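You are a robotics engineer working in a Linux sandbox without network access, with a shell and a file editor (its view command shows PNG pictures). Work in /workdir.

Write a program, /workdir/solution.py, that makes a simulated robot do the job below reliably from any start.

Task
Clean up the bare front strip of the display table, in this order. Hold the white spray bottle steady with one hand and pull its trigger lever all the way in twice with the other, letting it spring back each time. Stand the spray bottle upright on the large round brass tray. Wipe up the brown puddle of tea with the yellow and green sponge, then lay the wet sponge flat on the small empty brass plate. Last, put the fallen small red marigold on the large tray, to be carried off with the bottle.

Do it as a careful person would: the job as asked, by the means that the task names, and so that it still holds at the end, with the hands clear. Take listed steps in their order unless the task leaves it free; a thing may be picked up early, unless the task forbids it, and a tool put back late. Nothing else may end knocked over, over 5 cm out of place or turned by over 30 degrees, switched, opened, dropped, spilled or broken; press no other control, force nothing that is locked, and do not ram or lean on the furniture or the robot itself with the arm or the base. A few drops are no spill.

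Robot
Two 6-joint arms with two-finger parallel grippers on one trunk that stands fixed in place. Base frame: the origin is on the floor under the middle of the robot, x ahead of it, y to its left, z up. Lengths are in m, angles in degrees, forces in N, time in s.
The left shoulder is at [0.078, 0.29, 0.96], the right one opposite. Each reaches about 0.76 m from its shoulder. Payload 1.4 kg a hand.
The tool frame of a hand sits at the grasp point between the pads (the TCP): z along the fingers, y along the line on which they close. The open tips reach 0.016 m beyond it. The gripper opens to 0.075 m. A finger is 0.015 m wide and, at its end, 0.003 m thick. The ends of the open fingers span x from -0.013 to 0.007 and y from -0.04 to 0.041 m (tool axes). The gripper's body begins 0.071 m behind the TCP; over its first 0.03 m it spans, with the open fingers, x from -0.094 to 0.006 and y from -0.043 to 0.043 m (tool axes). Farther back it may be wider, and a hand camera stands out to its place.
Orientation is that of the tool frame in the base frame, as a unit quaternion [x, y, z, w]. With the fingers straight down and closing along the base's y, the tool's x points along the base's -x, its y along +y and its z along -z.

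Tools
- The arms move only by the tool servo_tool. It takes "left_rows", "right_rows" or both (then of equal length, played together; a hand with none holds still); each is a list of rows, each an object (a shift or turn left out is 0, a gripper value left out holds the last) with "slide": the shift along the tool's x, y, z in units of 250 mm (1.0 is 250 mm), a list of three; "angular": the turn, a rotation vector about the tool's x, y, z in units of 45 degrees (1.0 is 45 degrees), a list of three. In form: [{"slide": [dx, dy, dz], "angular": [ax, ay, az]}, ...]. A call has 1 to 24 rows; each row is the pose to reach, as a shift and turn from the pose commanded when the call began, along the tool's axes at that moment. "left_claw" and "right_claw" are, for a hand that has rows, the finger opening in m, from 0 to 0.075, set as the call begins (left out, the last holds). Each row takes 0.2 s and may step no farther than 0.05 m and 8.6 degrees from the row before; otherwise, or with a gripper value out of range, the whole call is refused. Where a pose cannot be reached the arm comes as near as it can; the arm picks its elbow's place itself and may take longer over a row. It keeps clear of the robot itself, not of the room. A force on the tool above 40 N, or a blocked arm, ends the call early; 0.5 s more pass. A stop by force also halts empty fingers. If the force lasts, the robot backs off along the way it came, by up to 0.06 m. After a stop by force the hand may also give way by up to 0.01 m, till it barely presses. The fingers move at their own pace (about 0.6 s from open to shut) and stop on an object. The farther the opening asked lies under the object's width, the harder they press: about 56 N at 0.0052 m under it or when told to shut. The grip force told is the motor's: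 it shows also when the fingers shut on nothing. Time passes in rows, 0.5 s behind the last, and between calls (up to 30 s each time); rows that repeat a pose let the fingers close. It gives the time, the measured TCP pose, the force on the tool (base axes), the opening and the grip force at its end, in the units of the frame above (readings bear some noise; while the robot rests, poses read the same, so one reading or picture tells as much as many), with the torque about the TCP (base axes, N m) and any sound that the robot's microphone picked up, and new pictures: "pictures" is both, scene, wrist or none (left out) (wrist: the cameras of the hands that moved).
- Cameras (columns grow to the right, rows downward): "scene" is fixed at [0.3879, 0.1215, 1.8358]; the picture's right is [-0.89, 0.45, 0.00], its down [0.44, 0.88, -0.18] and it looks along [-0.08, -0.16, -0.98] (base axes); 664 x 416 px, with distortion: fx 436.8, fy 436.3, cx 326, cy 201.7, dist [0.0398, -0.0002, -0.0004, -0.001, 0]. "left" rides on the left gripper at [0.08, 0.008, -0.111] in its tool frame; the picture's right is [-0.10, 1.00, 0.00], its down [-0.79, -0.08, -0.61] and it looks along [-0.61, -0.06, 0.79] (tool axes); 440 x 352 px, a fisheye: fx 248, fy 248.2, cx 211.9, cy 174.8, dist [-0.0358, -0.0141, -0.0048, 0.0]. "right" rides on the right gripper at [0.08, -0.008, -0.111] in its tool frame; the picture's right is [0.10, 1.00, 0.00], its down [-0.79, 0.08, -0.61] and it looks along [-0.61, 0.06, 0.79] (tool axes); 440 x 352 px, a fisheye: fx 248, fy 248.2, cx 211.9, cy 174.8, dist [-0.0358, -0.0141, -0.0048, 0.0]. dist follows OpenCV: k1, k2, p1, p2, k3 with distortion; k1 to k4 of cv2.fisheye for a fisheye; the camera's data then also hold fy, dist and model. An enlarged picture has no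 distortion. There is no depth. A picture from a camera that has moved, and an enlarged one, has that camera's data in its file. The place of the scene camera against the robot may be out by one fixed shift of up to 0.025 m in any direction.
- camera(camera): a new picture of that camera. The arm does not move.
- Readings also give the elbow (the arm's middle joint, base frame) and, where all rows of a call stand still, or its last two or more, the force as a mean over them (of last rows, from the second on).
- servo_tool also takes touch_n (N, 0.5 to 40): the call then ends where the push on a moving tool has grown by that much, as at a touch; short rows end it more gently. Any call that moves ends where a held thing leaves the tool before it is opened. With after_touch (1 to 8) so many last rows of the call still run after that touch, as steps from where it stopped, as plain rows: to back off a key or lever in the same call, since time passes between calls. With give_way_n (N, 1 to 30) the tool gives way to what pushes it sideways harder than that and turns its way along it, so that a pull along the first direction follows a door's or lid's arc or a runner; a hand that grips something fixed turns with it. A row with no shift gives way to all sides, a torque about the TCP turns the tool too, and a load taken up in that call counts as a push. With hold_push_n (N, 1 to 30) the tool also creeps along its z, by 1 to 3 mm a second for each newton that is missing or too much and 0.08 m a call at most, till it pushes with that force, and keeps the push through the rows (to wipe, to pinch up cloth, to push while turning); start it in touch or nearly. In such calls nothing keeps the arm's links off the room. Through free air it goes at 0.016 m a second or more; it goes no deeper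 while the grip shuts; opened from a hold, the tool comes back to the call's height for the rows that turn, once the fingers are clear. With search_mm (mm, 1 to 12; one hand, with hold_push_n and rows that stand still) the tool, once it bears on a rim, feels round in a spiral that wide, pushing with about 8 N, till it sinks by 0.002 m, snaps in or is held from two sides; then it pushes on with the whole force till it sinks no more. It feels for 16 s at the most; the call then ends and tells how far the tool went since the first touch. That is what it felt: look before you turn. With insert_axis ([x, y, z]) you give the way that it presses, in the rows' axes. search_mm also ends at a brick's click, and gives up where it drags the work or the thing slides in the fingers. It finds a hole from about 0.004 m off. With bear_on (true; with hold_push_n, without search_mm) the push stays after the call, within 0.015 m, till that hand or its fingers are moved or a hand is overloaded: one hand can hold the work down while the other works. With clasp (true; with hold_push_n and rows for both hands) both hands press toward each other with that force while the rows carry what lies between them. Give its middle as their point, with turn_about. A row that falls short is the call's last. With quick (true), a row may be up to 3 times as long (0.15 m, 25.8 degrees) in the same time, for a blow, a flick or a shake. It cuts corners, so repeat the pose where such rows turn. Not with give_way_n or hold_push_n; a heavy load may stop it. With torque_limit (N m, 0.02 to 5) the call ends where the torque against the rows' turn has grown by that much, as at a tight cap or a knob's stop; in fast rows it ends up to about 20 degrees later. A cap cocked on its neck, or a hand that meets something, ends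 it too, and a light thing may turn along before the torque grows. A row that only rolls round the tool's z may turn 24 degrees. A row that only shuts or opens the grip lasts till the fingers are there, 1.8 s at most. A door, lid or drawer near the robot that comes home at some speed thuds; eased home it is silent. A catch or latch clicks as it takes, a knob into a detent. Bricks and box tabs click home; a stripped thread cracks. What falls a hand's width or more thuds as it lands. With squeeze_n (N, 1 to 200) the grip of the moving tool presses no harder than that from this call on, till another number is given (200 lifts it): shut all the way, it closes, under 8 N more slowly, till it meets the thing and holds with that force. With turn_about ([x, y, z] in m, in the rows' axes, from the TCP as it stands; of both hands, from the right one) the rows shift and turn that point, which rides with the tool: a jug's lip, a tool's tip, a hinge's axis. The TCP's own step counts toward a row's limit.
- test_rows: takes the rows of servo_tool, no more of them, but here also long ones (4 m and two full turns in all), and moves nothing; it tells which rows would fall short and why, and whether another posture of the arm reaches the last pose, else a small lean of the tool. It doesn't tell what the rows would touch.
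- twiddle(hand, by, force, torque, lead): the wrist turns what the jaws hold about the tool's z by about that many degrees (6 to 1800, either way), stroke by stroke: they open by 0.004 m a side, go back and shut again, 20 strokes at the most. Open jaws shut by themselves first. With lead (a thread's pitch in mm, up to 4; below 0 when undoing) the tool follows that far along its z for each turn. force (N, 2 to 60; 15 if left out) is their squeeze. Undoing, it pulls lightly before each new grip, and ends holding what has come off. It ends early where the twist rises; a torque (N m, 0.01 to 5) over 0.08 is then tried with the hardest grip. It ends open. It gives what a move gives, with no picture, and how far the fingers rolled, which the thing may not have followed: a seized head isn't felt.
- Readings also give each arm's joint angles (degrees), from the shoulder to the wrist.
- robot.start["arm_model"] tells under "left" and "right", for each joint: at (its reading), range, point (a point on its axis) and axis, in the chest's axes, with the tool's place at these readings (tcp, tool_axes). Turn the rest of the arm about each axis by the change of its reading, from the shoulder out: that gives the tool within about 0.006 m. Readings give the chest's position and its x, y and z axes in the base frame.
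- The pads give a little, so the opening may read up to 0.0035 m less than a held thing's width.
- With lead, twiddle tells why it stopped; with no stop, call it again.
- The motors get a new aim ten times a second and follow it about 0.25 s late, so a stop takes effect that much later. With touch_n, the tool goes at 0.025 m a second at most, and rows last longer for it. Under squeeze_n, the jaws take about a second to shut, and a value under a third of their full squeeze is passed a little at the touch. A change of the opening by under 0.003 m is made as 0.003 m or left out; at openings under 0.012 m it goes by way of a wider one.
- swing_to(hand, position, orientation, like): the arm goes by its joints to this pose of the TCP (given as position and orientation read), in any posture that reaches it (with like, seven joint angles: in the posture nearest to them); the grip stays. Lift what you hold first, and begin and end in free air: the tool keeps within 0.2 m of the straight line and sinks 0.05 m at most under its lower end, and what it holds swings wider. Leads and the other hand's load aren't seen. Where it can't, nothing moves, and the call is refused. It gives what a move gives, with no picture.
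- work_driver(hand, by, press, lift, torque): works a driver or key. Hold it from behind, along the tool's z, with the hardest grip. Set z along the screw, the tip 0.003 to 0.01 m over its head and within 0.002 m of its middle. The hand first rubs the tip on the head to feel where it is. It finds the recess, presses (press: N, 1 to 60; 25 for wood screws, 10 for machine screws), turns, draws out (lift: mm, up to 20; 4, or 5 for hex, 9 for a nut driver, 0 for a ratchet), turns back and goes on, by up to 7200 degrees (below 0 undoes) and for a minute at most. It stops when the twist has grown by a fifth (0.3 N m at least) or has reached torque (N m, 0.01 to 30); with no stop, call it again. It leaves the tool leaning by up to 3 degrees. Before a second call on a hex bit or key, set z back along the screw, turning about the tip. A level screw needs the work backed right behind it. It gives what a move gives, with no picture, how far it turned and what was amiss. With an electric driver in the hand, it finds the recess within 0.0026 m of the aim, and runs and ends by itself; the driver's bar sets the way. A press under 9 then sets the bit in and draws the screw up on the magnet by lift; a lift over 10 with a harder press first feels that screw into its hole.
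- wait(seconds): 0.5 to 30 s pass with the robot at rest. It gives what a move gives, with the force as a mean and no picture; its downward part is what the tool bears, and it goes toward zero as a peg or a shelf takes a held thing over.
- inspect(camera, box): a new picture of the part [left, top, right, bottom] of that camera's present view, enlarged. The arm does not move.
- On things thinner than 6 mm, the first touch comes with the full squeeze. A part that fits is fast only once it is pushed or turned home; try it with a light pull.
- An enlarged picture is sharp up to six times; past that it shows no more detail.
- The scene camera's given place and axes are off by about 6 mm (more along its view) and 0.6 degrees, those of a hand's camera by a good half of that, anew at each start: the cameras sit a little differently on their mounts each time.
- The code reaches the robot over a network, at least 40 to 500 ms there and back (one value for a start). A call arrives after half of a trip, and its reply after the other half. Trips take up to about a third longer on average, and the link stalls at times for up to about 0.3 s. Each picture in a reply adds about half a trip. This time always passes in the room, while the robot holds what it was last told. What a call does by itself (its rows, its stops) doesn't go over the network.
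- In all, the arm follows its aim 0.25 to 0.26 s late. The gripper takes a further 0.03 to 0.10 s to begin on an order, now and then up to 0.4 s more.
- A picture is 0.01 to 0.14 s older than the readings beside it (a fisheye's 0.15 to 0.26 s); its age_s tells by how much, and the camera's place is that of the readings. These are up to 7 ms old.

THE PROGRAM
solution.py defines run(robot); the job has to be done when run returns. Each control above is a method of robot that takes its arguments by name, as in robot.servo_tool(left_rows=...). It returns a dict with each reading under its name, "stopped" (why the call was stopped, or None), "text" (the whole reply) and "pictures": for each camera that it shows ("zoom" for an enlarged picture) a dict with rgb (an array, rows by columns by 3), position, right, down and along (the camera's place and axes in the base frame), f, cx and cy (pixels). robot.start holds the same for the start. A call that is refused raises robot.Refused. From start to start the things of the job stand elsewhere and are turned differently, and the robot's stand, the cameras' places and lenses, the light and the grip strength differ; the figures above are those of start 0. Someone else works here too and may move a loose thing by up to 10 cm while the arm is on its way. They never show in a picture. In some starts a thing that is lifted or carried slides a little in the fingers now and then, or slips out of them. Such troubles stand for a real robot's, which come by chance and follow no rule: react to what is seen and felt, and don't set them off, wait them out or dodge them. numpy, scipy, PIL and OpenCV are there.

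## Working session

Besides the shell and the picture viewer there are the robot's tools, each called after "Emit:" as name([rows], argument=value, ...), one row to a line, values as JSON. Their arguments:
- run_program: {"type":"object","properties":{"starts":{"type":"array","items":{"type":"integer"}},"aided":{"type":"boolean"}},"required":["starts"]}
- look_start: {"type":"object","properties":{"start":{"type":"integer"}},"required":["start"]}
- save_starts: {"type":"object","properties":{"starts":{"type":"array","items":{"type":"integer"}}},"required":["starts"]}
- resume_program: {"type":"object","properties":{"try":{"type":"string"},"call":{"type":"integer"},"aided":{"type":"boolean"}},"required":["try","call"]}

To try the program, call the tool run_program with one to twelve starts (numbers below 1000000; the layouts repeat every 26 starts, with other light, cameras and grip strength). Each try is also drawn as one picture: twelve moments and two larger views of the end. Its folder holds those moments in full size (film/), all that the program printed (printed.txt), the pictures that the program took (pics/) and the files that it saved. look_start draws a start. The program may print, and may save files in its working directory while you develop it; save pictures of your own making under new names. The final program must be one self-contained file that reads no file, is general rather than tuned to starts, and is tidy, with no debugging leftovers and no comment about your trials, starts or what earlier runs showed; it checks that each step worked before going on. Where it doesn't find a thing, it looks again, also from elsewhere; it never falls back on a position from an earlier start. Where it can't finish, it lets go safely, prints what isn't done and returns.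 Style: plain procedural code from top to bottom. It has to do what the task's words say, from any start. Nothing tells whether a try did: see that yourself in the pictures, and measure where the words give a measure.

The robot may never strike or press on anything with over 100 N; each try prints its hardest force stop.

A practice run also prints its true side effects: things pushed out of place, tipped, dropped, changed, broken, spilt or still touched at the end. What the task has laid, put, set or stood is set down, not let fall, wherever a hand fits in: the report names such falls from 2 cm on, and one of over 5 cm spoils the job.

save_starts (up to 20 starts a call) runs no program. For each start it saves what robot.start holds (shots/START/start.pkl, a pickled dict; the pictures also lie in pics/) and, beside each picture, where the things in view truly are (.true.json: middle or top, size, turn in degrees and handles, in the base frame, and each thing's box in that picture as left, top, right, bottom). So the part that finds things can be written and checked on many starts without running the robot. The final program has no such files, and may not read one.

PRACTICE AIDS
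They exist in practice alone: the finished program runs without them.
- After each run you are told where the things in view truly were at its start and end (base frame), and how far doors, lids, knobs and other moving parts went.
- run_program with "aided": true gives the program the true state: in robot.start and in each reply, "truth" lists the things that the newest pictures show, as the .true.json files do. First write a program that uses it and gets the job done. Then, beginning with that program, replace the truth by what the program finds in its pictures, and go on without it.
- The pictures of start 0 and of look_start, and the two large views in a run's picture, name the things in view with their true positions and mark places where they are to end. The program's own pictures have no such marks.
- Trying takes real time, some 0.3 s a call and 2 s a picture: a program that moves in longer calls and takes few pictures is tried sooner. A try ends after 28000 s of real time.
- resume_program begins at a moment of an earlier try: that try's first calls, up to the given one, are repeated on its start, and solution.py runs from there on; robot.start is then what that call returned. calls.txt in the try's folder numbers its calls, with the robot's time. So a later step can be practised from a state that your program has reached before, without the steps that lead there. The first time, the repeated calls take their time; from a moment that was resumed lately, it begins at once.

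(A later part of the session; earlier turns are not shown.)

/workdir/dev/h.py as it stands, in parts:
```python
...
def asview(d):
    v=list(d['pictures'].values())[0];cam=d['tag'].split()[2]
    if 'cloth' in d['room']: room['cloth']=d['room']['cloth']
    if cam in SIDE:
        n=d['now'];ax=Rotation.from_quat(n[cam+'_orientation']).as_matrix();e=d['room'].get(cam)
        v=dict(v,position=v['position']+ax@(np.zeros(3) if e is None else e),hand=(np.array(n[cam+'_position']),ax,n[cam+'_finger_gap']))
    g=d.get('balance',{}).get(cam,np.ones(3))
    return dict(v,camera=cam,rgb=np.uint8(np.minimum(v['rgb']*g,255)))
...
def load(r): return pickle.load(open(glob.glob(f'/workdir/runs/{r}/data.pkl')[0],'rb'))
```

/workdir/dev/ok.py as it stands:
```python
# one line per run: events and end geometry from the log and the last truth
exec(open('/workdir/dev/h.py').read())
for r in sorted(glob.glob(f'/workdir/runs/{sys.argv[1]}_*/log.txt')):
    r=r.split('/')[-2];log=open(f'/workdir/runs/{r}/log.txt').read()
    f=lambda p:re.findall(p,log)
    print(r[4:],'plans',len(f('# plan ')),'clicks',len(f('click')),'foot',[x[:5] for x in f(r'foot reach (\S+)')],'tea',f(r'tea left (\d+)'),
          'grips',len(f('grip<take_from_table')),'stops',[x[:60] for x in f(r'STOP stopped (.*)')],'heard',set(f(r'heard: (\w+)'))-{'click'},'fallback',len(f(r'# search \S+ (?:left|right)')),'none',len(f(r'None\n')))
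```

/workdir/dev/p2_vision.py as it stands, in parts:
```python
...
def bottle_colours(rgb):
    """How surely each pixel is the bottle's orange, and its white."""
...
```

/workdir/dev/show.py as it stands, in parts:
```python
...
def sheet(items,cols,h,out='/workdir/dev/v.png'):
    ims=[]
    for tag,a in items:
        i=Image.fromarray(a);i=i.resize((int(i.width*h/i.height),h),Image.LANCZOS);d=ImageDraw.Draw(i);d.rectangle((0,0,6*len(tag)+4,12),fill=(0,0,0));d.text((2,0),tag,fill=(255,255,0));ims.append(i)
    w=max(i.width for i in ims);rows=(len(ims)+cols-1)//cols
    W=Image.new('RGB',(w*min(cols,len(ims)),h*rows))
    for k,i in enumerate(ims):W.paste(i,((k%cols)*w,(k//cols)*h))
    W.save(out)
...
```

```bash
cd /workdir && python3 dev/ok.py 029 | cut -c1-150; grep -v "fold_to<park\|look<search\|look<find_b\|candidate\|note<\|find_tray\|<lambda>\|look<bottle_near" runs/029_start155/log.txt | sed 's/ err \[[^]]*\]//; s/  */ /g' | sed -n '14,44p' | cut -c1-160; grep "bottle_near right" runs/029_start155/log.txt | tail -22 | cut -c1-110 | awk 'NR%3==0'
```

```text
start149 plans 2 clicks 2 foot ['0.060', '0.060'] tea ['0'] grips 2 stops [] heard set() fallback 0 none 0
start150 plans 2 clicks 2 foot ['0.070', '0.070'] tea ['0'] grips 2 stops [] heard set() fallback 0 none 0
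start152 plans 2 clicks 2 foot ['0.429', '0.075', '0.075'] tea ['0'] grips 2 stops ['in row 8 (left hand): the held thing left the tool; the comm'] he
start153 plans 1 clicks 2 foot ['0.060', '0.060'] tea ['0'] grips 2 stops [] heard set() fallback 0 none 0
start155 plans 8 clicks 0 foot [] tea [] grips 0 stops [] heard set() fallback 0 none 0
start165 plans 2 clicks 2 foot ['0.066', '0.066'] tea ['0'] grips 2 stops [] heard set() fallback 0 none 0
start170 plans 2 clicks 2 foot ['0.057', '0.057'] tea ['0'] grips 2 stops [] heard set() fallback 0 none 0
start180 plans 2 clicks 2 foot ['0.060', '0.059'] tea ['0'] grips 2 stops [] heard set() fallback 0 none 1
 # shift right [0.0223 0.0199 0. ]
24 lead_bottle<spin_bottle r n18 at [ 0.5819 -0.1031 1.01 ] sag [ 0 -10 -2] az -20.8 p 25.4 r -4.5 F [-3.9, -5.2, -1.1] gap 0.0239 58.2
 # release [-1.7124 1.1289 -0.0273] [ 0.5693 -0.108 0.7522]
26 grip<let_go r n5 at [ 0.5819 -0.0939 1.012 ] sag [ 0 -1 0] az -20.4 p 25.0 r -3.1 F [-3.0, -2.7, -1.5] gap 0.075 0.0
27 let_go<release_bottle r n6 at [ 0.4833 -0.0508 1.0069] sag [ 4 3 -5] az -19.9 p 25.6 r -2.2 F [3.0, 2.2, 0.1] gap 0.075 0.0
 # plan (left -25.22 15)
34 fold_to<reach l n24 at [ 0.4183 -0.0573 1.0249] sag [-3 2 7] az -29.1 p 20.0 r 2.2 F [-1.2, 0.8, 1.5] gap 0.075 0.1
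35 fold_to<reach l n2 at [ 0.4381 -0.0698 1.0117] sag [-3 3 4] az -25.9 p 15.0 r 0.0 F [-1.7, 1.7, 1.2] gap 0.075 0.0
36 look<take_bottle camera scene T:spray [0.562, -0.115, 0.885] y156.0 t0 z0.75 trig -0.0
 # bottle_near left {place=[ 0.5763 -0.1174 0.9619] yaw=334.5 lean=[1.5 2.3] match=(0.9303 0.937)}
41 settle<take_bottle l n5 at [ 0.5069 -0.0877 1. ] sag [-3 0 3] az -24.7 p 14.4 r 0.2 F [-6.5, 6.0, -1.3] gap 0.075 0.0
42 settle<take_bottle l n1 at [ 0.507 -0.0861 0.9965] sag [-3 -2 -2] az -25.1 p 15.2 r 0.5 F [-4.6, 3.7, -1.1] gap 0.075 0.1
43 settle<take_bottle l n1 at [ 0.5067 -0.0853 0.9956] sag [-3 -2 -7] az -25.4 p 15.5 r 0.4 F [1.1, -2.7, -1.6] gap 0.075 0.0
44 settle<take_bottle l n1 at [ 0.5065 -0.0837 0.9951] sag [ -3 -1 -13] az -25.2 p 16.1 r 0.7 F [-0.6, 0.4, -3.4] gap 0.075 0.0
 # bottle_near left {place=[ 0.5765 -0.1184 0.965 ] yaw=337.8 lean=[2.1 0.8] match=(0.8971 0.8929)}
47 settle<take_bottle l n6 at [ 0.5818 -0.1198 1.0219] sag [-5 0 5] az -25.1 p 13.2 r 0.9 F [-5.7, 4.6, 0.6] gap 0.075 0.1
48 settle<take_bottle l n2 at [ 0.5848 -0.1228 1.0024] sag [-4 -1 4] az -25.2 p 15.2 r 1.7 F [-7.7, 7.1, -1.5] gap 0.075 0.0
49 settle<take_bottle l n1 at [ 0.585 -0.1223 1.0028] sag [-3 -2 2] az -25.2 p 15.2 r 1.7 F [-0.5, -0.1, 1.0] gap 0.075 0.0
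50 grip<take_bottle l n6 at [ 0.5849 -0.1222 1.0023] sag [-3 -2 2] az -25.0 p 15.1 r 1.6 F [-0.1, 0.8, -0.1] gap 0.0239 58.4
 # shift left [ 0.0257 0.006 -0. ]
52 lead_bottle<spin_bottle l n10 at [ 0.5805 -0.1308 1.0023] sag [-3 -7 0] az -39.4 p 14.2 r 0.9 F [0.0, -1.0, -0.3] gap 0.0239 57.1
54 fold_to<reach r n23 at [ 0.5156 -0.2037 0.9457] sag [3 2 6] az 50.5 p -0.5 r -0.2 F [-0.1, 0.2, 2.6] gap 0.075 0.0
 # bottle_near right {place=[ 0.555 -0.1087 0.9752] yaw=-39.22 lean=[-0.7 -6.8] match=(0.8504 0.4698)}
57 settle<pull_trigger r n3 at [ 0.5214 -0.1706 0.9406] sag [-1 2 -4] az 51.7 p 1.0 r -9.4 F [-0.8, -0.7, -4.1] gap 0.075 0.0
58 settle<pull_trigger r n1 at [ 0.5242 -0.1705 0.9482] sag [-2 2 -7] az 50.5 p 0.3 r -10.5 F [-2.2, -0.7, 0.6] gap 0.075 0.1
59 settle<pull_trigger r n1 at [ 0.5261 -0.1708 0.9524] sag [-1 2 -6] az 50.9 p -0.2 r -11.0 F [-0.5, -0.2, -1.6] gap 0.075 0.1
60 settle<pull_trigger r n1 at [ 0.5262 -0.1711 0.9524] sag [ 0 2 -5] az 50.8 p -0.2 r -10.9 F [2.1, 1.1, 1.0] gap 0.075 0.1
 # bottle_near right {place=[ 0.3986 -0.0261 1.0227] yaw=-38.97 lean=[0. 0.] match=(0 0)}
63 grip<let_go r n5 at [ 0.5261 -0.1705 0.9528] sag [ 0 3 -4] az 50.8 p -0.2 r -11.1 F [2.0, 0.0, -1.2] gap 0.075 0.1
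64 let_go<pull_trigger r n6 at [ 0.4633 -0.2481 0.9538] sag [ 0 3 -3] az 50.5 p -0.5 r -11.3 F [3.0, -0.5, -2.2] gap 0.075 0.0
66 fold_to<reach r n23 at [ 0.5171 -0.2077 0.9458] sag [ 4 -2 6] az 50.4 p -0.7 r -0.5 F [-1.7, -1.1, 2.5] gap 0.075 0.1
   # bottle_near right {place=[ 0.5586 -0.1088  0.9787] yaw=-40.86 lean=[-1.8 -5. ] match=(0.784 0.3976)}
   # bottle_near right {place=[ 0.4077 -0.0255  1.0291] yaw=-39.62 lean=[0. 0.] match=(0 0)}
   # bottle_near right {place=[ 0.5554 -0.1081  0.9749] yaw=-40.47 lean=[ 0.2 -6.4] match=(0.7688 0.4063)}
   # bottle_near right {place=[ 0.5565 -0.1109  0.9776] yaw=-40.97 lean=[-1.9 -5.1] match=(0.7884 0.4118)}
   # bottle_near right {place=[ 0.5565 -0.1114  0.9777] yaw=-41.11 lean=[-2.2 -4.9] match=(0.8138 0.4441)}
   # bottle_near right {place=[ 0.5563 -0.1096  0.9783] yaw=-41.12 lean=[-1.5 -4.9] match=(0.778 0.4285)}
   # bottle_near right {place=[ 0.5552 -0.1092  0.9782] yaw=-41.28 lean=[-1.6 -4.5] match=(0.7678 0.4104)}
```

```bash
cd /workdir && python3 - <<'EOF'
exec(open('/workdir/dev/h.py').read())
D=load('029_start155'); items=[]
for d in D:
    n=int(d['tag'].split()[0])
    if n in (56,62):
        v=asview(d); o,w=bottle_colours(v['rgb'])
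        items+=[(d['tag'],v['rgb']),('orange/white',np.uint8(np.dstack([o,w,0*o])*255))]
        print(v['rgb'].shape,d['balance']['right'])
sheet(items,4,330)
EOF
```

```text
(440, 440, 3) [1.03 1.   1.  ]
(440, 440, 3) [1.03 1.   1.  ]
```

View /workdir/dev/v.png

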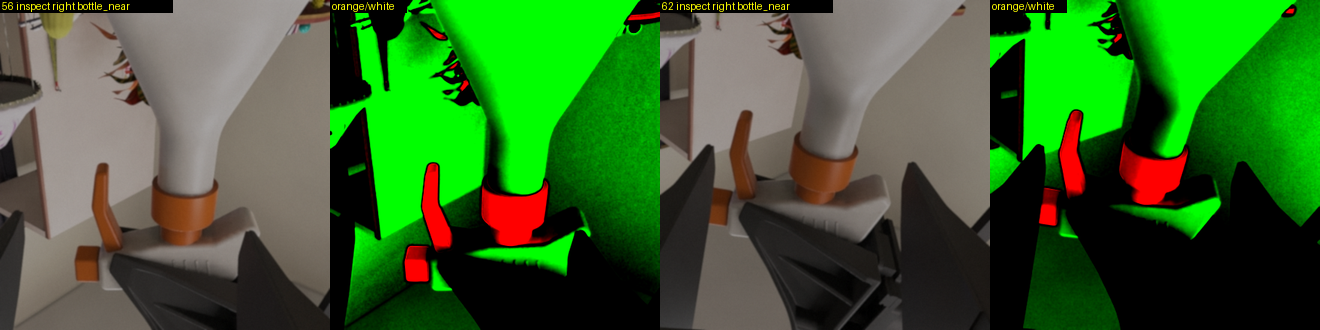

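```bash
cd /workdir && wc -l dev/p*.py && cat dev/p2_vision.py
```

```text
   215 dev/p1_motion.py
   460 dev/p2_before.py
   465 dev/p2_vision.py
   244 dev/p3_old.py
   623 dev/p3_task.py
    80 dev/p4_dev.py
     8 dev/pics.py
    24 dev/probe_body.py
  2119 total


def project(view, points):
    points = np.asarray(points, float) - view["position"]
    x, y, z = points @ view["right"], points @ view["down"], points @ view["along"]
    if view.get("model") == "fisheye":
        radius = np.maximum(np.hypot(x, y), 1e-9)
        angle = np.arctan2(radius, z)
        scale = angle * np.polyval([*view["dist"][::-1], 1], np.minimum(angle, 1.25) ** 2) / radius
    else:
        z = np.maximum(z, 1e-3)
        k1, k2 = view.get("dist", (0, 0))[:2]
        scale = np.polyval([k2, k1, 1], (x * x + y * y) / (z * z)) / z
    return np.stack([view["f"] * x * scale + view["cx"], view.get("fy", view["f"]) * y * scale + view["cy"]], -1)


def scale_at(view, point):
    """Pixels to a metre at that point."""
    return np.linalg.norm(project(view, point + 0.001 * view["right"]) - project(view, point)) * 1000


def ramp(value, zero, one):
    return np.clip((value - zero) / (one - zero), 0, 1).astype(np.float32)


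def tints(rgb, blur=0.7):
    """Log ratios red to green and green to blue, which shading hardly changes, and the brightness."""
    rgb = cv2.GaussianBlur(rgb.astype(np.float32), (0, 0), blur)
    logs = np.log(rgb + 8)
    return logs[..., 0] - logs[..., 1], logs[..., 1] - logs[..., 2], rgb.max(-1)


def mount_error(view, place, axes, opening):
    """How far a hand's camera sits off its given place, in tool axes, from where it sees the fingertips."""
    tips = np.array([place + axes @ [0.006, side * (opening / 2 + 0.002), 0.0145] for side in (-1, 1)])
    seen = []
    for column, row in project(view, tips).astype(int):
        window = cv2.resize(view["rgb"][row - 25:row + 45, column - 35:column + 35], None, fx=3, fy=3,
                            interpolation=cv2.INTER_CUBIC)
        warm, _, bright = tints(window, 1.5)
        finger = bright[-30:] < np.percentile(bright[-30:], 15)
        grey = ((bright < 0.55 * bright[-30:][finger].mean() + 0.45 * np.percentile(bright[:60], 60))
                & (warm > np.median(warm[-30:][finger]) - 0.18))
        labels = ndimage.label(ndimage.binary_opening(grey, np.ones((4, 4))))[0]
        rows, columns = np.nonzero(labels == max(1, np.bincount(labels[-1], labels[-1] > 0).argmax()))
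        if len(rows) < 600 or rows.min() == 0 or (rows < rows.min() + 24).sum() > 600:
            return None
        seen.append([column - 35 + (columns[rows < rows.min() + 9].mean() - 1) / 3, row - 25 + (rows.min() - 1) / 3])
    slopes = np.array([(project(view, tips - 0.001 * axis) - project(view, tips)).ravel() * 1000 for axis in axes.T])
    error = np.linalg.lstsq(slopes.T, (seen - project(view, tips)).ravel(), rcond=None)[0]
    return error if np.linalg.norm(error) < 0.016 else None


def ring(radius_x, radius_y, height, squareness=2.0, count=24):
    angles = np.linspace(0, 2 * np.pi, count, endpoint=False)
    x, y = np.cos(angles), np.sin(angles)
    norm = (np.abs(x) ** squareness + np.abs(y) ** squareness) ** (1 / squareness)
    return np.column_stack([radius_x * x / norm, radius_y * y / norm, np.full(count, height)])


def drum(radius, low, high):
    return np.vstack([ring(radius, radius, low), ring(radius, radius, high)])


def slab(outline, width):
    return np.array([[x, side * width / 2, z] for x, z in outline for side in (-1, 1)])


def render(view, parts, place, axes):
    """Picture of convex parts at a pose, painted in their order."""
    canvas = np.zeros(view["rgb"].shape, np.uint8)
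    for points, paint in parts:
        pixels = np.clip(project(view, points @ axes.T + place), -3000, 3000)
        cv2.fillConvexPoly(canvas, cv2.convexHull(np.int32(pixels * 16)), paint, cv2.LINE_AA, 4)
    return canvas.astype(np.float32) / 255


def render_bottle(view, place, axes, pulled=0.0):
    """The bottle, its origin in the middle of the collar and its x towards the nozzle."""
    ahead, _, above = axes.T @ (view["position"] - place)
    body = [(np.vstack([ring(0.053, 0.029, -COLLAR, 2.6), ring(0.053, 0.029, -0.122, 2.6)]), LABEL),
            (np.vstack([ring(0.053, 0.029, -0.122, 2.6), ring(0.046, 0.027, -0.103, 2.5),
                        ring(0.015, 0.014, -0.040)]), WHITE)]
    neck = [(drum(0.0144, -0.040, -0.0094), WHITE)]
    collar = [(drum(0.017, -0.0094, 0.0094), ORANGE), (drum(0.011, 0.0094, 0.022), ORANGE)]
    tail = [(slab([(-0.019, 0.020), (-0.019, 0.051), (-0.031, 0.043), (-0.040, 0.012), (-0.035, 0.009)], 0.024), WHITE)]
    head = [(slab([(-0.019, 0.020), (0.0456, 0.029), (0.0456, 0.051), (-0.019, 0.051)], 0.024), WHITE)]
    nozzle = [(slab([(0.0456, 0.0335), (0.0597, 0.0335), (0.0597, 0.0473), (0.0456, 0.0473)], 0.0156), ORANGE)]
    pivot = np.array([0.0365, 0, 0.029])
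    lever = [((slab(outline, 0.0134) - pivot) @ turn([0, pulled, 0]).T + pivot, ORANGE)
             for outline in ([(0.0346, 0.028), (0.0416, 0.028), (0.0489, 0.002), (0.0421, 0.002)],
                             [(0.0489, 0.002), (0.0421, 0.002), (0.0405, -0.019), (0.0453, -0.019)])]
    column = neck + collar if above > -0.0094 else collar + neck
    middle = tail + column + lever if ahead > -0.019 else lever + column + tail
    top = head + nozzle if ahead > 0.0456 else nozzle + head
    return render(view, body + middle + top if above > 0.022 + 0.14 * ahead else body + top + middle, place, axes)


def fingers_seen(view):
    """Where the camera's own fingers hide the view, 0 to 1."""
    if "hand" not in view:
        return np.zeros(view["rgb"].shape[:2], np.float32)
    place, axes, opening = view["hand"]
    blade = np.array([[0.008, -0.001, 0.017], [-0.003, -0.001, 0.017], [0.008, 0.004, 0.017], [-0.065, -0.001, -0.05],
                      [0.011, -0.001, -0.055], [0.011, 0.03, -0.055], [-0.06, 0.03, -0.055]]) + [0, opening / 2, 0]
    return render(view, [(blade, WHITE), (blade * [1, -1, 1], WHITE)], place, axes)[..., 1]


def fit_shape(draw, evidence, weight, guess, steps, spreads, blurs):
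    """Least-squares fit of the drawing `draw(values)` to the evidence, from coarse to fine.

    `spreads` says how far each value is expected to lie from its guess; `blurs` are in pixels."""
    values, steps, spreads = np.array(guess, float), np.array(steps, float), np.array(spreads, float)
    for blur in blurs:
        for _ in range(4):
            def misfit(at):
                return cv2.GaussianBlur((draw(at) - evidence) * weight, (0, 0), blur).ravel()
            residual = misfit(values)
            slopes = np.array([(misfit(values + step) - misfit(values - step)) / 2 for step in np.diag(steps)])
            normal = slopes @ slopes.T
            noise = 1.0 * blur
            prior = noise * (steps / spreads) ** 2
            change = np.linalg.solve(normal + np.diag(prior), -slopes @ residual - prior * (values - guess) / steps)
            values += steps * change * min(1, 8 / max(np.abs(change).max(), 1e-9))
            if np.abs(change).max() < 0.15:
                break
    return values


def bottle_colours(rgb):
    """How surely each pixel is the bottle's orange, and its white."""
    red, green, blue = cv2.split(cv2.GaussianBlur(rgb.astype(np.float32), (0, 0), 0.8))
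    hue = (green - blue) / np.maximum(red - blue, 1)
    orange = (ramp((red - blue) / (red + 8), 0.33, 0.47) * ramp(hue, 0.2, 0.3) * ramp(hue, 0.62, 0.52)
              * ramp(red, 60, 90))
    warm, yellow, bright = tints(rgb)
    return orange, ramp(warm + yellow, 0.21, 0.11) * ramp(np.hypot(warm, yellow), 0.24, 0.16) * ramp(bright, 90, 130)


def crop(view, points, margin, longest=200):
    """The part of a view round some points, shrunk if it is large."""
    pixels = project(view, points)
    left, top = np.maximum(pixels.min(0) - margin, 0).astype(int)
    right, bottom = np.maximum(pixels.max(0) + margin, 0).astype(int)
    rgb = view["rgb"][top:bottom, left:right]
    if min(rgb.shape[:2]) < 12:
        return None
    factor = min(1.0, longest / max(rgb.shape))
    return dict(view, rgb=cv2.resize(rgb, None, fx=factor, fy=factor, interpolation=cv2.INTER_AREA),
                f=view["f"] * factor, fy=view.get("fy", view["f"]) * factor,
                cx=(view["cx"] - left + 0.5) * factor - 0.5, cy=(view["cy"] - top + 0.5) * factor - 0.5)


def slide_template(pairs):
    """Best total match of (evidence, template) pairs of one size, and the pixel shift that gives it."""
    rows, columns = pairs[0][0].shape
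    size = (2 * rows, 2 * columns)
    score = np.fft.irfft2(sum(np.fft.rfft2(evidence, size) * np.conj(np.fft.rfft2(template, size))
                              for evidence, template in pairs), size)
    row, column = np.unravel_index(score.argmax(), size)
    return score.max(), np.array([wrap(column, size[1]), wrap(row, size[0])])


def halo(mask, width):
    size = 2 * max(1, int(width)) + 1
    return cv2.dilate(mask, np.ones((size, size))) - mask


def bottle_match(view, place, axes, pulled=0.0):
    """Overlap of the model's orange with the picture's, and the white share of its white, each 0 to 1."""
    orange, white = bottle_colours(view["rgb"])
    drawn = render_bottle(view, place, axes, pulled) * (1 - fingers_seen(view))[..., None]
    shown = (drawn[..., 0] * orange).sum()
    spilt = (halo(drawn[..., 0], 0.003 * scale_at(view, place)) * orange * (1 - drawn[..., 2])).sum()
    return shown / (drawn[..., 0].sum() + spilt + 1), (drawn[..., 1] * white).sum() / (drawn[..., 1].sum() + 1)


def fit_bottle(view, place, yaw, spreads, pulled=0.0):
    """Refine the collar's place, the bottle's axes and the lever's angle from a near guess.

    The orange parts lead; the white ones only have to keep off what is coloured, since white and grey lie all round."""
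    top = slab([(-0.04, -0.04), (-0.04, 0.051), (0.0597, -0.018), (0.0597, 0.051)], 0.034)
    view = crop(view, top @ turn(UP * yaw).T + place, 0.014 * scale_at(view, place))
    if view is None:
        return None
    sharp = scale_at(view, place) * 0.001

    def pose(values):
        return values[:3], turn([*values[4:6], 0]) @ turn(UP * values[3]), values[6]

    def draw(values):
        at, axes, angle = pose(values)
        return render_bottle(view, at, axes, angle)[..., :2]

    orange, white = bottle_colours(view["rgb"])
    label = render_bottle(view, place, turn(UP * yaw))[..., 2]
    shown = (1 - label - halo(label, 4 * sharp)) * (1 - fingers_seen(view))
    coloured = (1 - white) * ramp(tints(view["rgb"])[2], 110, 140)
    weight = np.dstack([shown * (1 - 0.25 * orange), shown * 0.7 * coloured])
    values = fit_shape(draw, np.dstack([orange, white]), weight, [*place, yaw, 0, 0, pulled],
                       [0.001, 0.001, 0.001, 2, 2, 2, 2], spreads, np.maximum(0.8, sharp * np.array([3, 1.5, 0.7])))
    at, axes, angle = pose(values)
    return dict(place=at, yaw=values[3], lean=np.r_[values[4:6], 0], pulled=angle, match=bottle_match(view, at, axes, angle))


def bottle_from_hand(view, place, yaw):
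    """The bottle as a hand's camera sees it, searched for round where it is expected."""
    small = crop(view, place[None], 1000, 150)
    orange, white = bottle_colours(small["rgb"])
    best = (-np.inf, place)
    for factor in (0.87, 0.93, 1.0, 1.07, 1.15):
        at = view["position"] + (place - view["position"]) * factor
        drawn = render_bottle(small, at, turn(UP * yaw))
        near = np.float32(render(small, [(drum(0.06, -0.05, 0.06), WHITE)], at, np.eye(3))[..., 1])
        rim = halo(drawn[..., 0], 0.004 * scale_at(small, at))
        score, shift = slide_template([(2 * orange - 1, drawn[..., 0] - 0.4 * rim),
                                       (white - 1, 0.3 * drawn[..., 1] * near)])
        score = (score - 0.4 * rim.sum()) / (drawn[..., 0].sum() + 1)
        depth = (at - view["position"]) @ view["along"]
        if score > best[0]:
            best = (score, at + (shift[0] * view["right"] + shift[1] * view["down"]) * depth / small["f"])
    return fit_bottle(view, best[1], yaw, [0.02, 0.02, 0.02, 3, 3, 3, 0.05])


def flatten(view, corner, size, height, cell):
    """The view as seen from straight above on a level plane: rows run along x, columns along y."""
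    x, y = np.meshgrid(*[corner[k] + cell * np.arange(int(size[k] / cell)) for k in (0, 1)], indexing="ij")
    pixels = project(view, np.dstack([x, y, np.full_like(x, height)])).astype(np.float32)
    return cv2.remap(view["rgb"], pixels[..., 0], pixels[..., 1], cv2.INTER_LINEAR), x, y


def patch(inside, cell, half):
    """Template from a test on offsets along x and y."""
    offsets = cell * np.arange(-int(half / cell), int(half / cell) + 1)
    return np.float32(inside(*np.meshgrid(offsets, offsets, indexing="ij")))


def mean_over(evidence, template):
    return cv2.filter2D(evidence, -1, template / template.sum(), borderType=cv2.BORDER_CONSTANT)


def find_cloth(view):
    """A place on the edge at which the cloth begins."""
    rgb, x, _ = flatten(view, (0.25, -0.5), (0.65, 1.0), TABLE, 0.004)
    warm, yellow, bright = tints(rgb, 1.5)
    shown = bright > 0
    cloth = (shown & (warm - yellow < -0.15) & (warm < -0.05)).sum(1) / np.maximum(shown.sum(1), 60)
    return dict(place=np.array([x[np.argmax(cloth > 0.35), 0], 0, TABLE])) if cloth.max() > 0.35 else None


def strip_map(view, height, cell=0.002):
    return flatten(view, (room["cloth"] - STRIP - 0.04, -0.7), (STRIP + 0.18, 1.4), height, cell)


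def bare_tints(view):
    """The tints and the brightness of the bare top in this view."""
    warm, yellow, bright = tints(flatten(view, (room["cloth"] - 0.24, -0.7), (0.21, 1.4), TABLE, 0.004)[0], 1.0)
    bare = bright >= 0.75 * np.percentile(bright[bright >= min(60, bright.max())], 75)
    return np.median(warm[bare]), np.median(yellow[bare]), np.median(bright[bare])


def colour_gains(view):
    """Gains for red, green and blue that give the bare top its own pink, whatever the camera's colour cast."""
    *cast, bright = bare_tints(view)
    warm, yellow = np.subtract(MARBLE_TINTS, cast)
    if bright > 245 or max(abs(warm), abs(yellow)) > 0.2:
        return np.ones(3)
    gains = np.exp([warm, 0, -yellow])
    return gains * min(1 / gains.min(), 245 / bright / gains[0])


def bottle_from_above(view):
    """Places and yaws at which a white head with an orange nozzle shows, the likeliest first."""
    rgb, x, y = strip_map(view, TABLE + COLLAR + 0.049)
    orange, white = bottle_colours(rgb)
    scores = []
    yaws = np.arange(0, 360, 10)
    for yaw in yaws:
        def box(back, front, side):
            def inside(dx, dy):
                ahead = dx * heading(yaw)[0] + dy * heading(yaw)[1]
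                return (ahead > back) & (ahead < front) & (np.abs(dy * heading(yaw)[0] - dx * heading(yaw)[1]) < side)
            return patch(inside, 0.002, 0.075)
        scores.append(mean_over(white, box(-0.03, 0.043, 0.011)) * mean_over(orange, box(0.047, 0.057, 0.007)))
    best, which = np.max(scores, 0), np.argmax(scores, 0)
    peaks = np.argwhere((best == ndimage.maximum_filter(best, 9)) & (best > 0.1))
    found = []
    for row, column in sorted(peaks, key=lambda peak: -best[tuple(peak)])[:12]:
        place, yaw = np.array([x[row, column], y[row, column], TABLE + COLLAR]), yaws[which[row, column]]
        near = crop(view, place[None], 0.2 * scale_at(view, place), 400)
        found.append((np.prod(bottle_match(near, place, turn(UP * yaw))) + 0.3 * best[row, column], place, yaw))
    return [entry[1:] for entry in sorted(found, key=lambda entry: -entry[0])]


def sponge_green(rgb):
    warm, yellow, _ = tints(rgb)
    return ramp(warm, -0.07, -0.2) * ramp(yellow, 0.08, 0.17)


def marigold_red(rgb):
    warm, yellow, _ = tints(rgb)
    return ramp(warm, 0.42, 0.66) * ramp(warm - 1.5 * yellow, -0.02, 0.14)


def glare(rgb):
    return ramp(rgb.min(-1).astype(float), 230, 245)


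def brass(rgb, bare):
    """How surely each pixel is brass, and how much it tells: the grey arm and white things tell nothing."""
    warm, yellow, _ = tints(rgb)
    metal = ramp(yellow - bare[1] - 0.5 * np.minimum(warm - bare[0], 0), 0.06, 0.16)
    metal *= ramp(warm, -0.25, -0.1) * ramp(warm, 0.6, 0.45)
    colourless = ramp(warm - bare[0], -0.05, -0.09) * ramp(warm - bare[0], -0.35, -0.25)
    return metal, np.maximum(metal, 1 - colourless)


def sponge_pad(low=-0.006, high=0.0):
    """The green pad, or with other heights any layer of the sponge; origin in the middle of its top."""
    corners = [np.array([x * (SPONGE[0] / 2 - 0.007), y * (SPONGE[1] / 2 - 0.007), 0]) for x in (-1, 1) for y in (-1, 1)]
    return np.vstack([drum(0.007, low, high) + corner for corner in corners])


def dish_shape(radius, depth):
    return np.vstack([ring(radius, radius, 0, count=60), ring(radius - 0.012, radius - 0.012, -depth, count=60)])


def marigold_shape():
    return np.vstack([ring(radius, radius, height)
                      for radius, height in ((0.008, -0.011), (0.0155, -0.004), (0.0155, 0.003), (0.009, 0.011))])


def fit_solid(view, points, colours, place, yaw, spreads, blurs=(6, 3, 1)):
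    """Refine the place, yaw and lean of a convex thing of one colour; `colours` gives evidence and weight."""
    view = crop(view, points @ turn(UP * yaw).T + place, 0.03 * scale_at(view, place))
    if view is None:
        return None
    evidence, weight = colours(view)
    weight = weight * (1 - fingers_seen(view)) * (ndimage.maximum_filter(view["rgb"].max(-1), 3) > 12)

    def pose(values):
        return values[:3], turn([*values[4:], 0]) @ turn(UP * values[3])

    def draw(values):
        return render(view, [(points, WHITE)], *pose(values))[..., 1]

    sharp = 0.001 * scale_at(view, place)
    values = fit_shape(draw, evidence, weight, [*place, yaw, 0, 0], [0.001, 0.001, 0.001, 2, 2, 2], spreads,
                       np.maximum(0.8, sharp * np.array(blurs)))
    drawn = draw(values)
    spilt = (halo(drawn, 4 * sharp) * evidence * weight).sum()
    match = (drawn * evidence * weight).sum() / ((drawn * weight).sum() + spilt + 1)
    return dict(place=values[:3], yaw=values[3], lean=np.r_[values[4:], 0], match=match)


def peak(view, score, x, y, height):
    """The best place on a map, its score and its layer; only round the view's "near" if it has one."""
    if "near" in view:
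        score = score * (np.hypot(x - view["near"][0], y - view["near"][1]) < 0.07)
    best = np.unravel_index(score.argmax(), score.shape)
    return np.array([x[best[-2:]], y[best[-2:]], height]), score[best], best[0]


def find_sponge(view):
    rgb, x, y = strip_map(view, TABLE + SPONGE[2], 0.003)
    green = sponge_green(rgb)
    yaws, scores = np.arange(0, 180, 10), []
    for yaw in yaws:
        def box(margin):
            return patch(lambda dx, dy: (np.abs(dx * heading(yaw)[0] + dy * heading(yaw)[1]) < SPONGE[0] / 2 + margin)
                         & (np.abs(dy * heading(yaw)[0] - dx * heading(yaw)[1]) < SPONGE[1] / 2 + margin), 0.003, 0.08)
        scores.append(mean_over(green, box(0)) - mean_over(green, box(0.016) - box(0.003)))
    place, score, which = peak(view, np.array(scores) - 0.25 * (x > room["cloth"] + 0.01), x, y, TABLE + SPONGE[2])
    if score < 0.45:
        return None
    found = fit_solid(view, sponge_pad(), lambda part: (sponge_green(part["rgb"]), 1.0), place, yaws[which],
                      [0.02, 0.02, view_slack(view), 30, *[view_lean(view)] * 2])
    return found if found and found["match"] > 0.7 else None


def find_marigold(view):
    rgb, x, y = strip_map(view, TABLE + 0.014)
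    red = marigold_red(rgb)
    score = (mean_over(red, patch(lambda dx, dy: np.hypot(dx, dy) < 0.015, 0.002, 0.016))
             - 1.5 * mean_over(red, patch(lambda dx, dy: np.abs(np.hypot(dx, dy) - 0.029) < 0.005, 0.002, 0.035)))
    place, score, _ = peak(view, score - 0.3 * (x > room["cloth"] + 0.01), x, y, TABLE + 0.012)
    if score < 0.35:
        return None
    found = fit_solid(view, marigold_shape(), lambda part: (marigold_red(part["rgb"]), 1.0), place, 0,
                      [0.02, 0.02, view_slack(view), 0.01, 0.01, 0.01], (3, 1))
    return found if found and found["match"] > (0.6 if "hand" in view else 0.4) else None


def find_dish(view, dish):
    radius, depth = dish
    bare = bare_tints(view)
    rgb, x, y = strip_map(view, TABLE + depth, 0.003)
    metal, weight = brass(rgb, bare)

    def band(evidence, inner, outer):
        return mean_over(evidence, patch(lambda dx, dy: (np.hypot(dx, dy) >= inner) & (np.hypot(dx, dy) < outer),
                                         0.003, outer))
    votes = (2 * metal - 1) * weight * (rgb.max(-1) > 0) * (1 - glare(rgb))
    score = (band(votes, radius - 0.014, radius - 0.002) + 0.3 * band(votes, 0, radius - 0.014)
             - 1.5 * band(metal, radius + 0.005, radius + 0.017) - 0.5 * band(metal, radius + 0.017, radius + 0.04))
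    place, score, _ = peak(view, score, x, y, TABLE + depth)
    if score < 0.25:
        return None

    def rim(part):
        metal, weight = brass(part["rgb"], bare)
        floor, within = (render(part, [(ring(size, size, 0), WHITE)], place, np.eye(3))[..., 1]
                         for size in (radius - 0.025, radius - 0.005))
        return metal, weight * (1 - floor) * (1 - within * glare(part["rgb"]))
    found = fit_solid(view, dish_shape(radius, depth), rim, place, 0,
                      [0.02, 0.02, view_slack(view), 0.01, *[view_lean(view)] * 2])
    return found if found and found["match"] > 0.55 else None


def without(view, *solids):
    """The view with the camera's own fingers and some convex solids blacked out."""
    hidden = fingers_seen(view) + render(view, [(solid, WHITE) for solid in solids], 0, np.eye(3))[..., 1]
    return dict(view, rgb=view["rgb"] * (hidden == 0)[..., None])


def find_tray(view):
    return find_dish(view, TRAY)


def find_plate(view):
    return find_dish(view, PLATE)


def view_slack(view):
    """How far the height of a thing on the table may seem off in this view."""
    return 0.015 if "hand" in view else 1e-4


def view_lean(view):
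    return 3.0 if "hand" in view else 0.01


def pillar(place, radius, height):
    """A round solid that stands on the table."""
    return drum(radius, TABLE, TABLE + height) + place * [1, 1, 0]


def tea_map(view, level):
    """Where the strip is browner than its bare top by `level`, in square millimetres, and the place of each of them."""
    rgb, x, y = flatten(view, (room["cloth"] - STRIP + 0.006, -0.7), (STRIP - 0.026, 1.4), TABLE, 0.001)
    warm, yellow, bright = tints(rgb, 1.2)
    brown = yellow - 0.75 * warm
    tea = (ndimage.minimum_filter(rgb.max(-1), 9) > 0) & (bright > 0.42 * bare_tints(view)[2]) & (bright < 250)
    if tea.any():
        tea &= brown > np.median(brown[tea]) + level
    return ndimage.binary_opening(tea, np.ones((3, 3))), np.dstack([x, y, np.full_like(x, TABLE)])


def find_puddle(view):
    """The densest patch of tea, with the parts of it that glare cuts off."""
    tea, places = tea_map(view, 0.07)
    density = ndimage.gaussian_filter(np.float32(tea), 25)
    labels = ndimage.label(density > 0.15 * density.max())[0]
    points = places[tea & (labels == labels.flat[density.argmax()])]
    return dict(place=(points.min(0) + points.max(0)) / 2, points=points) if len(points) > 400 else None
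```

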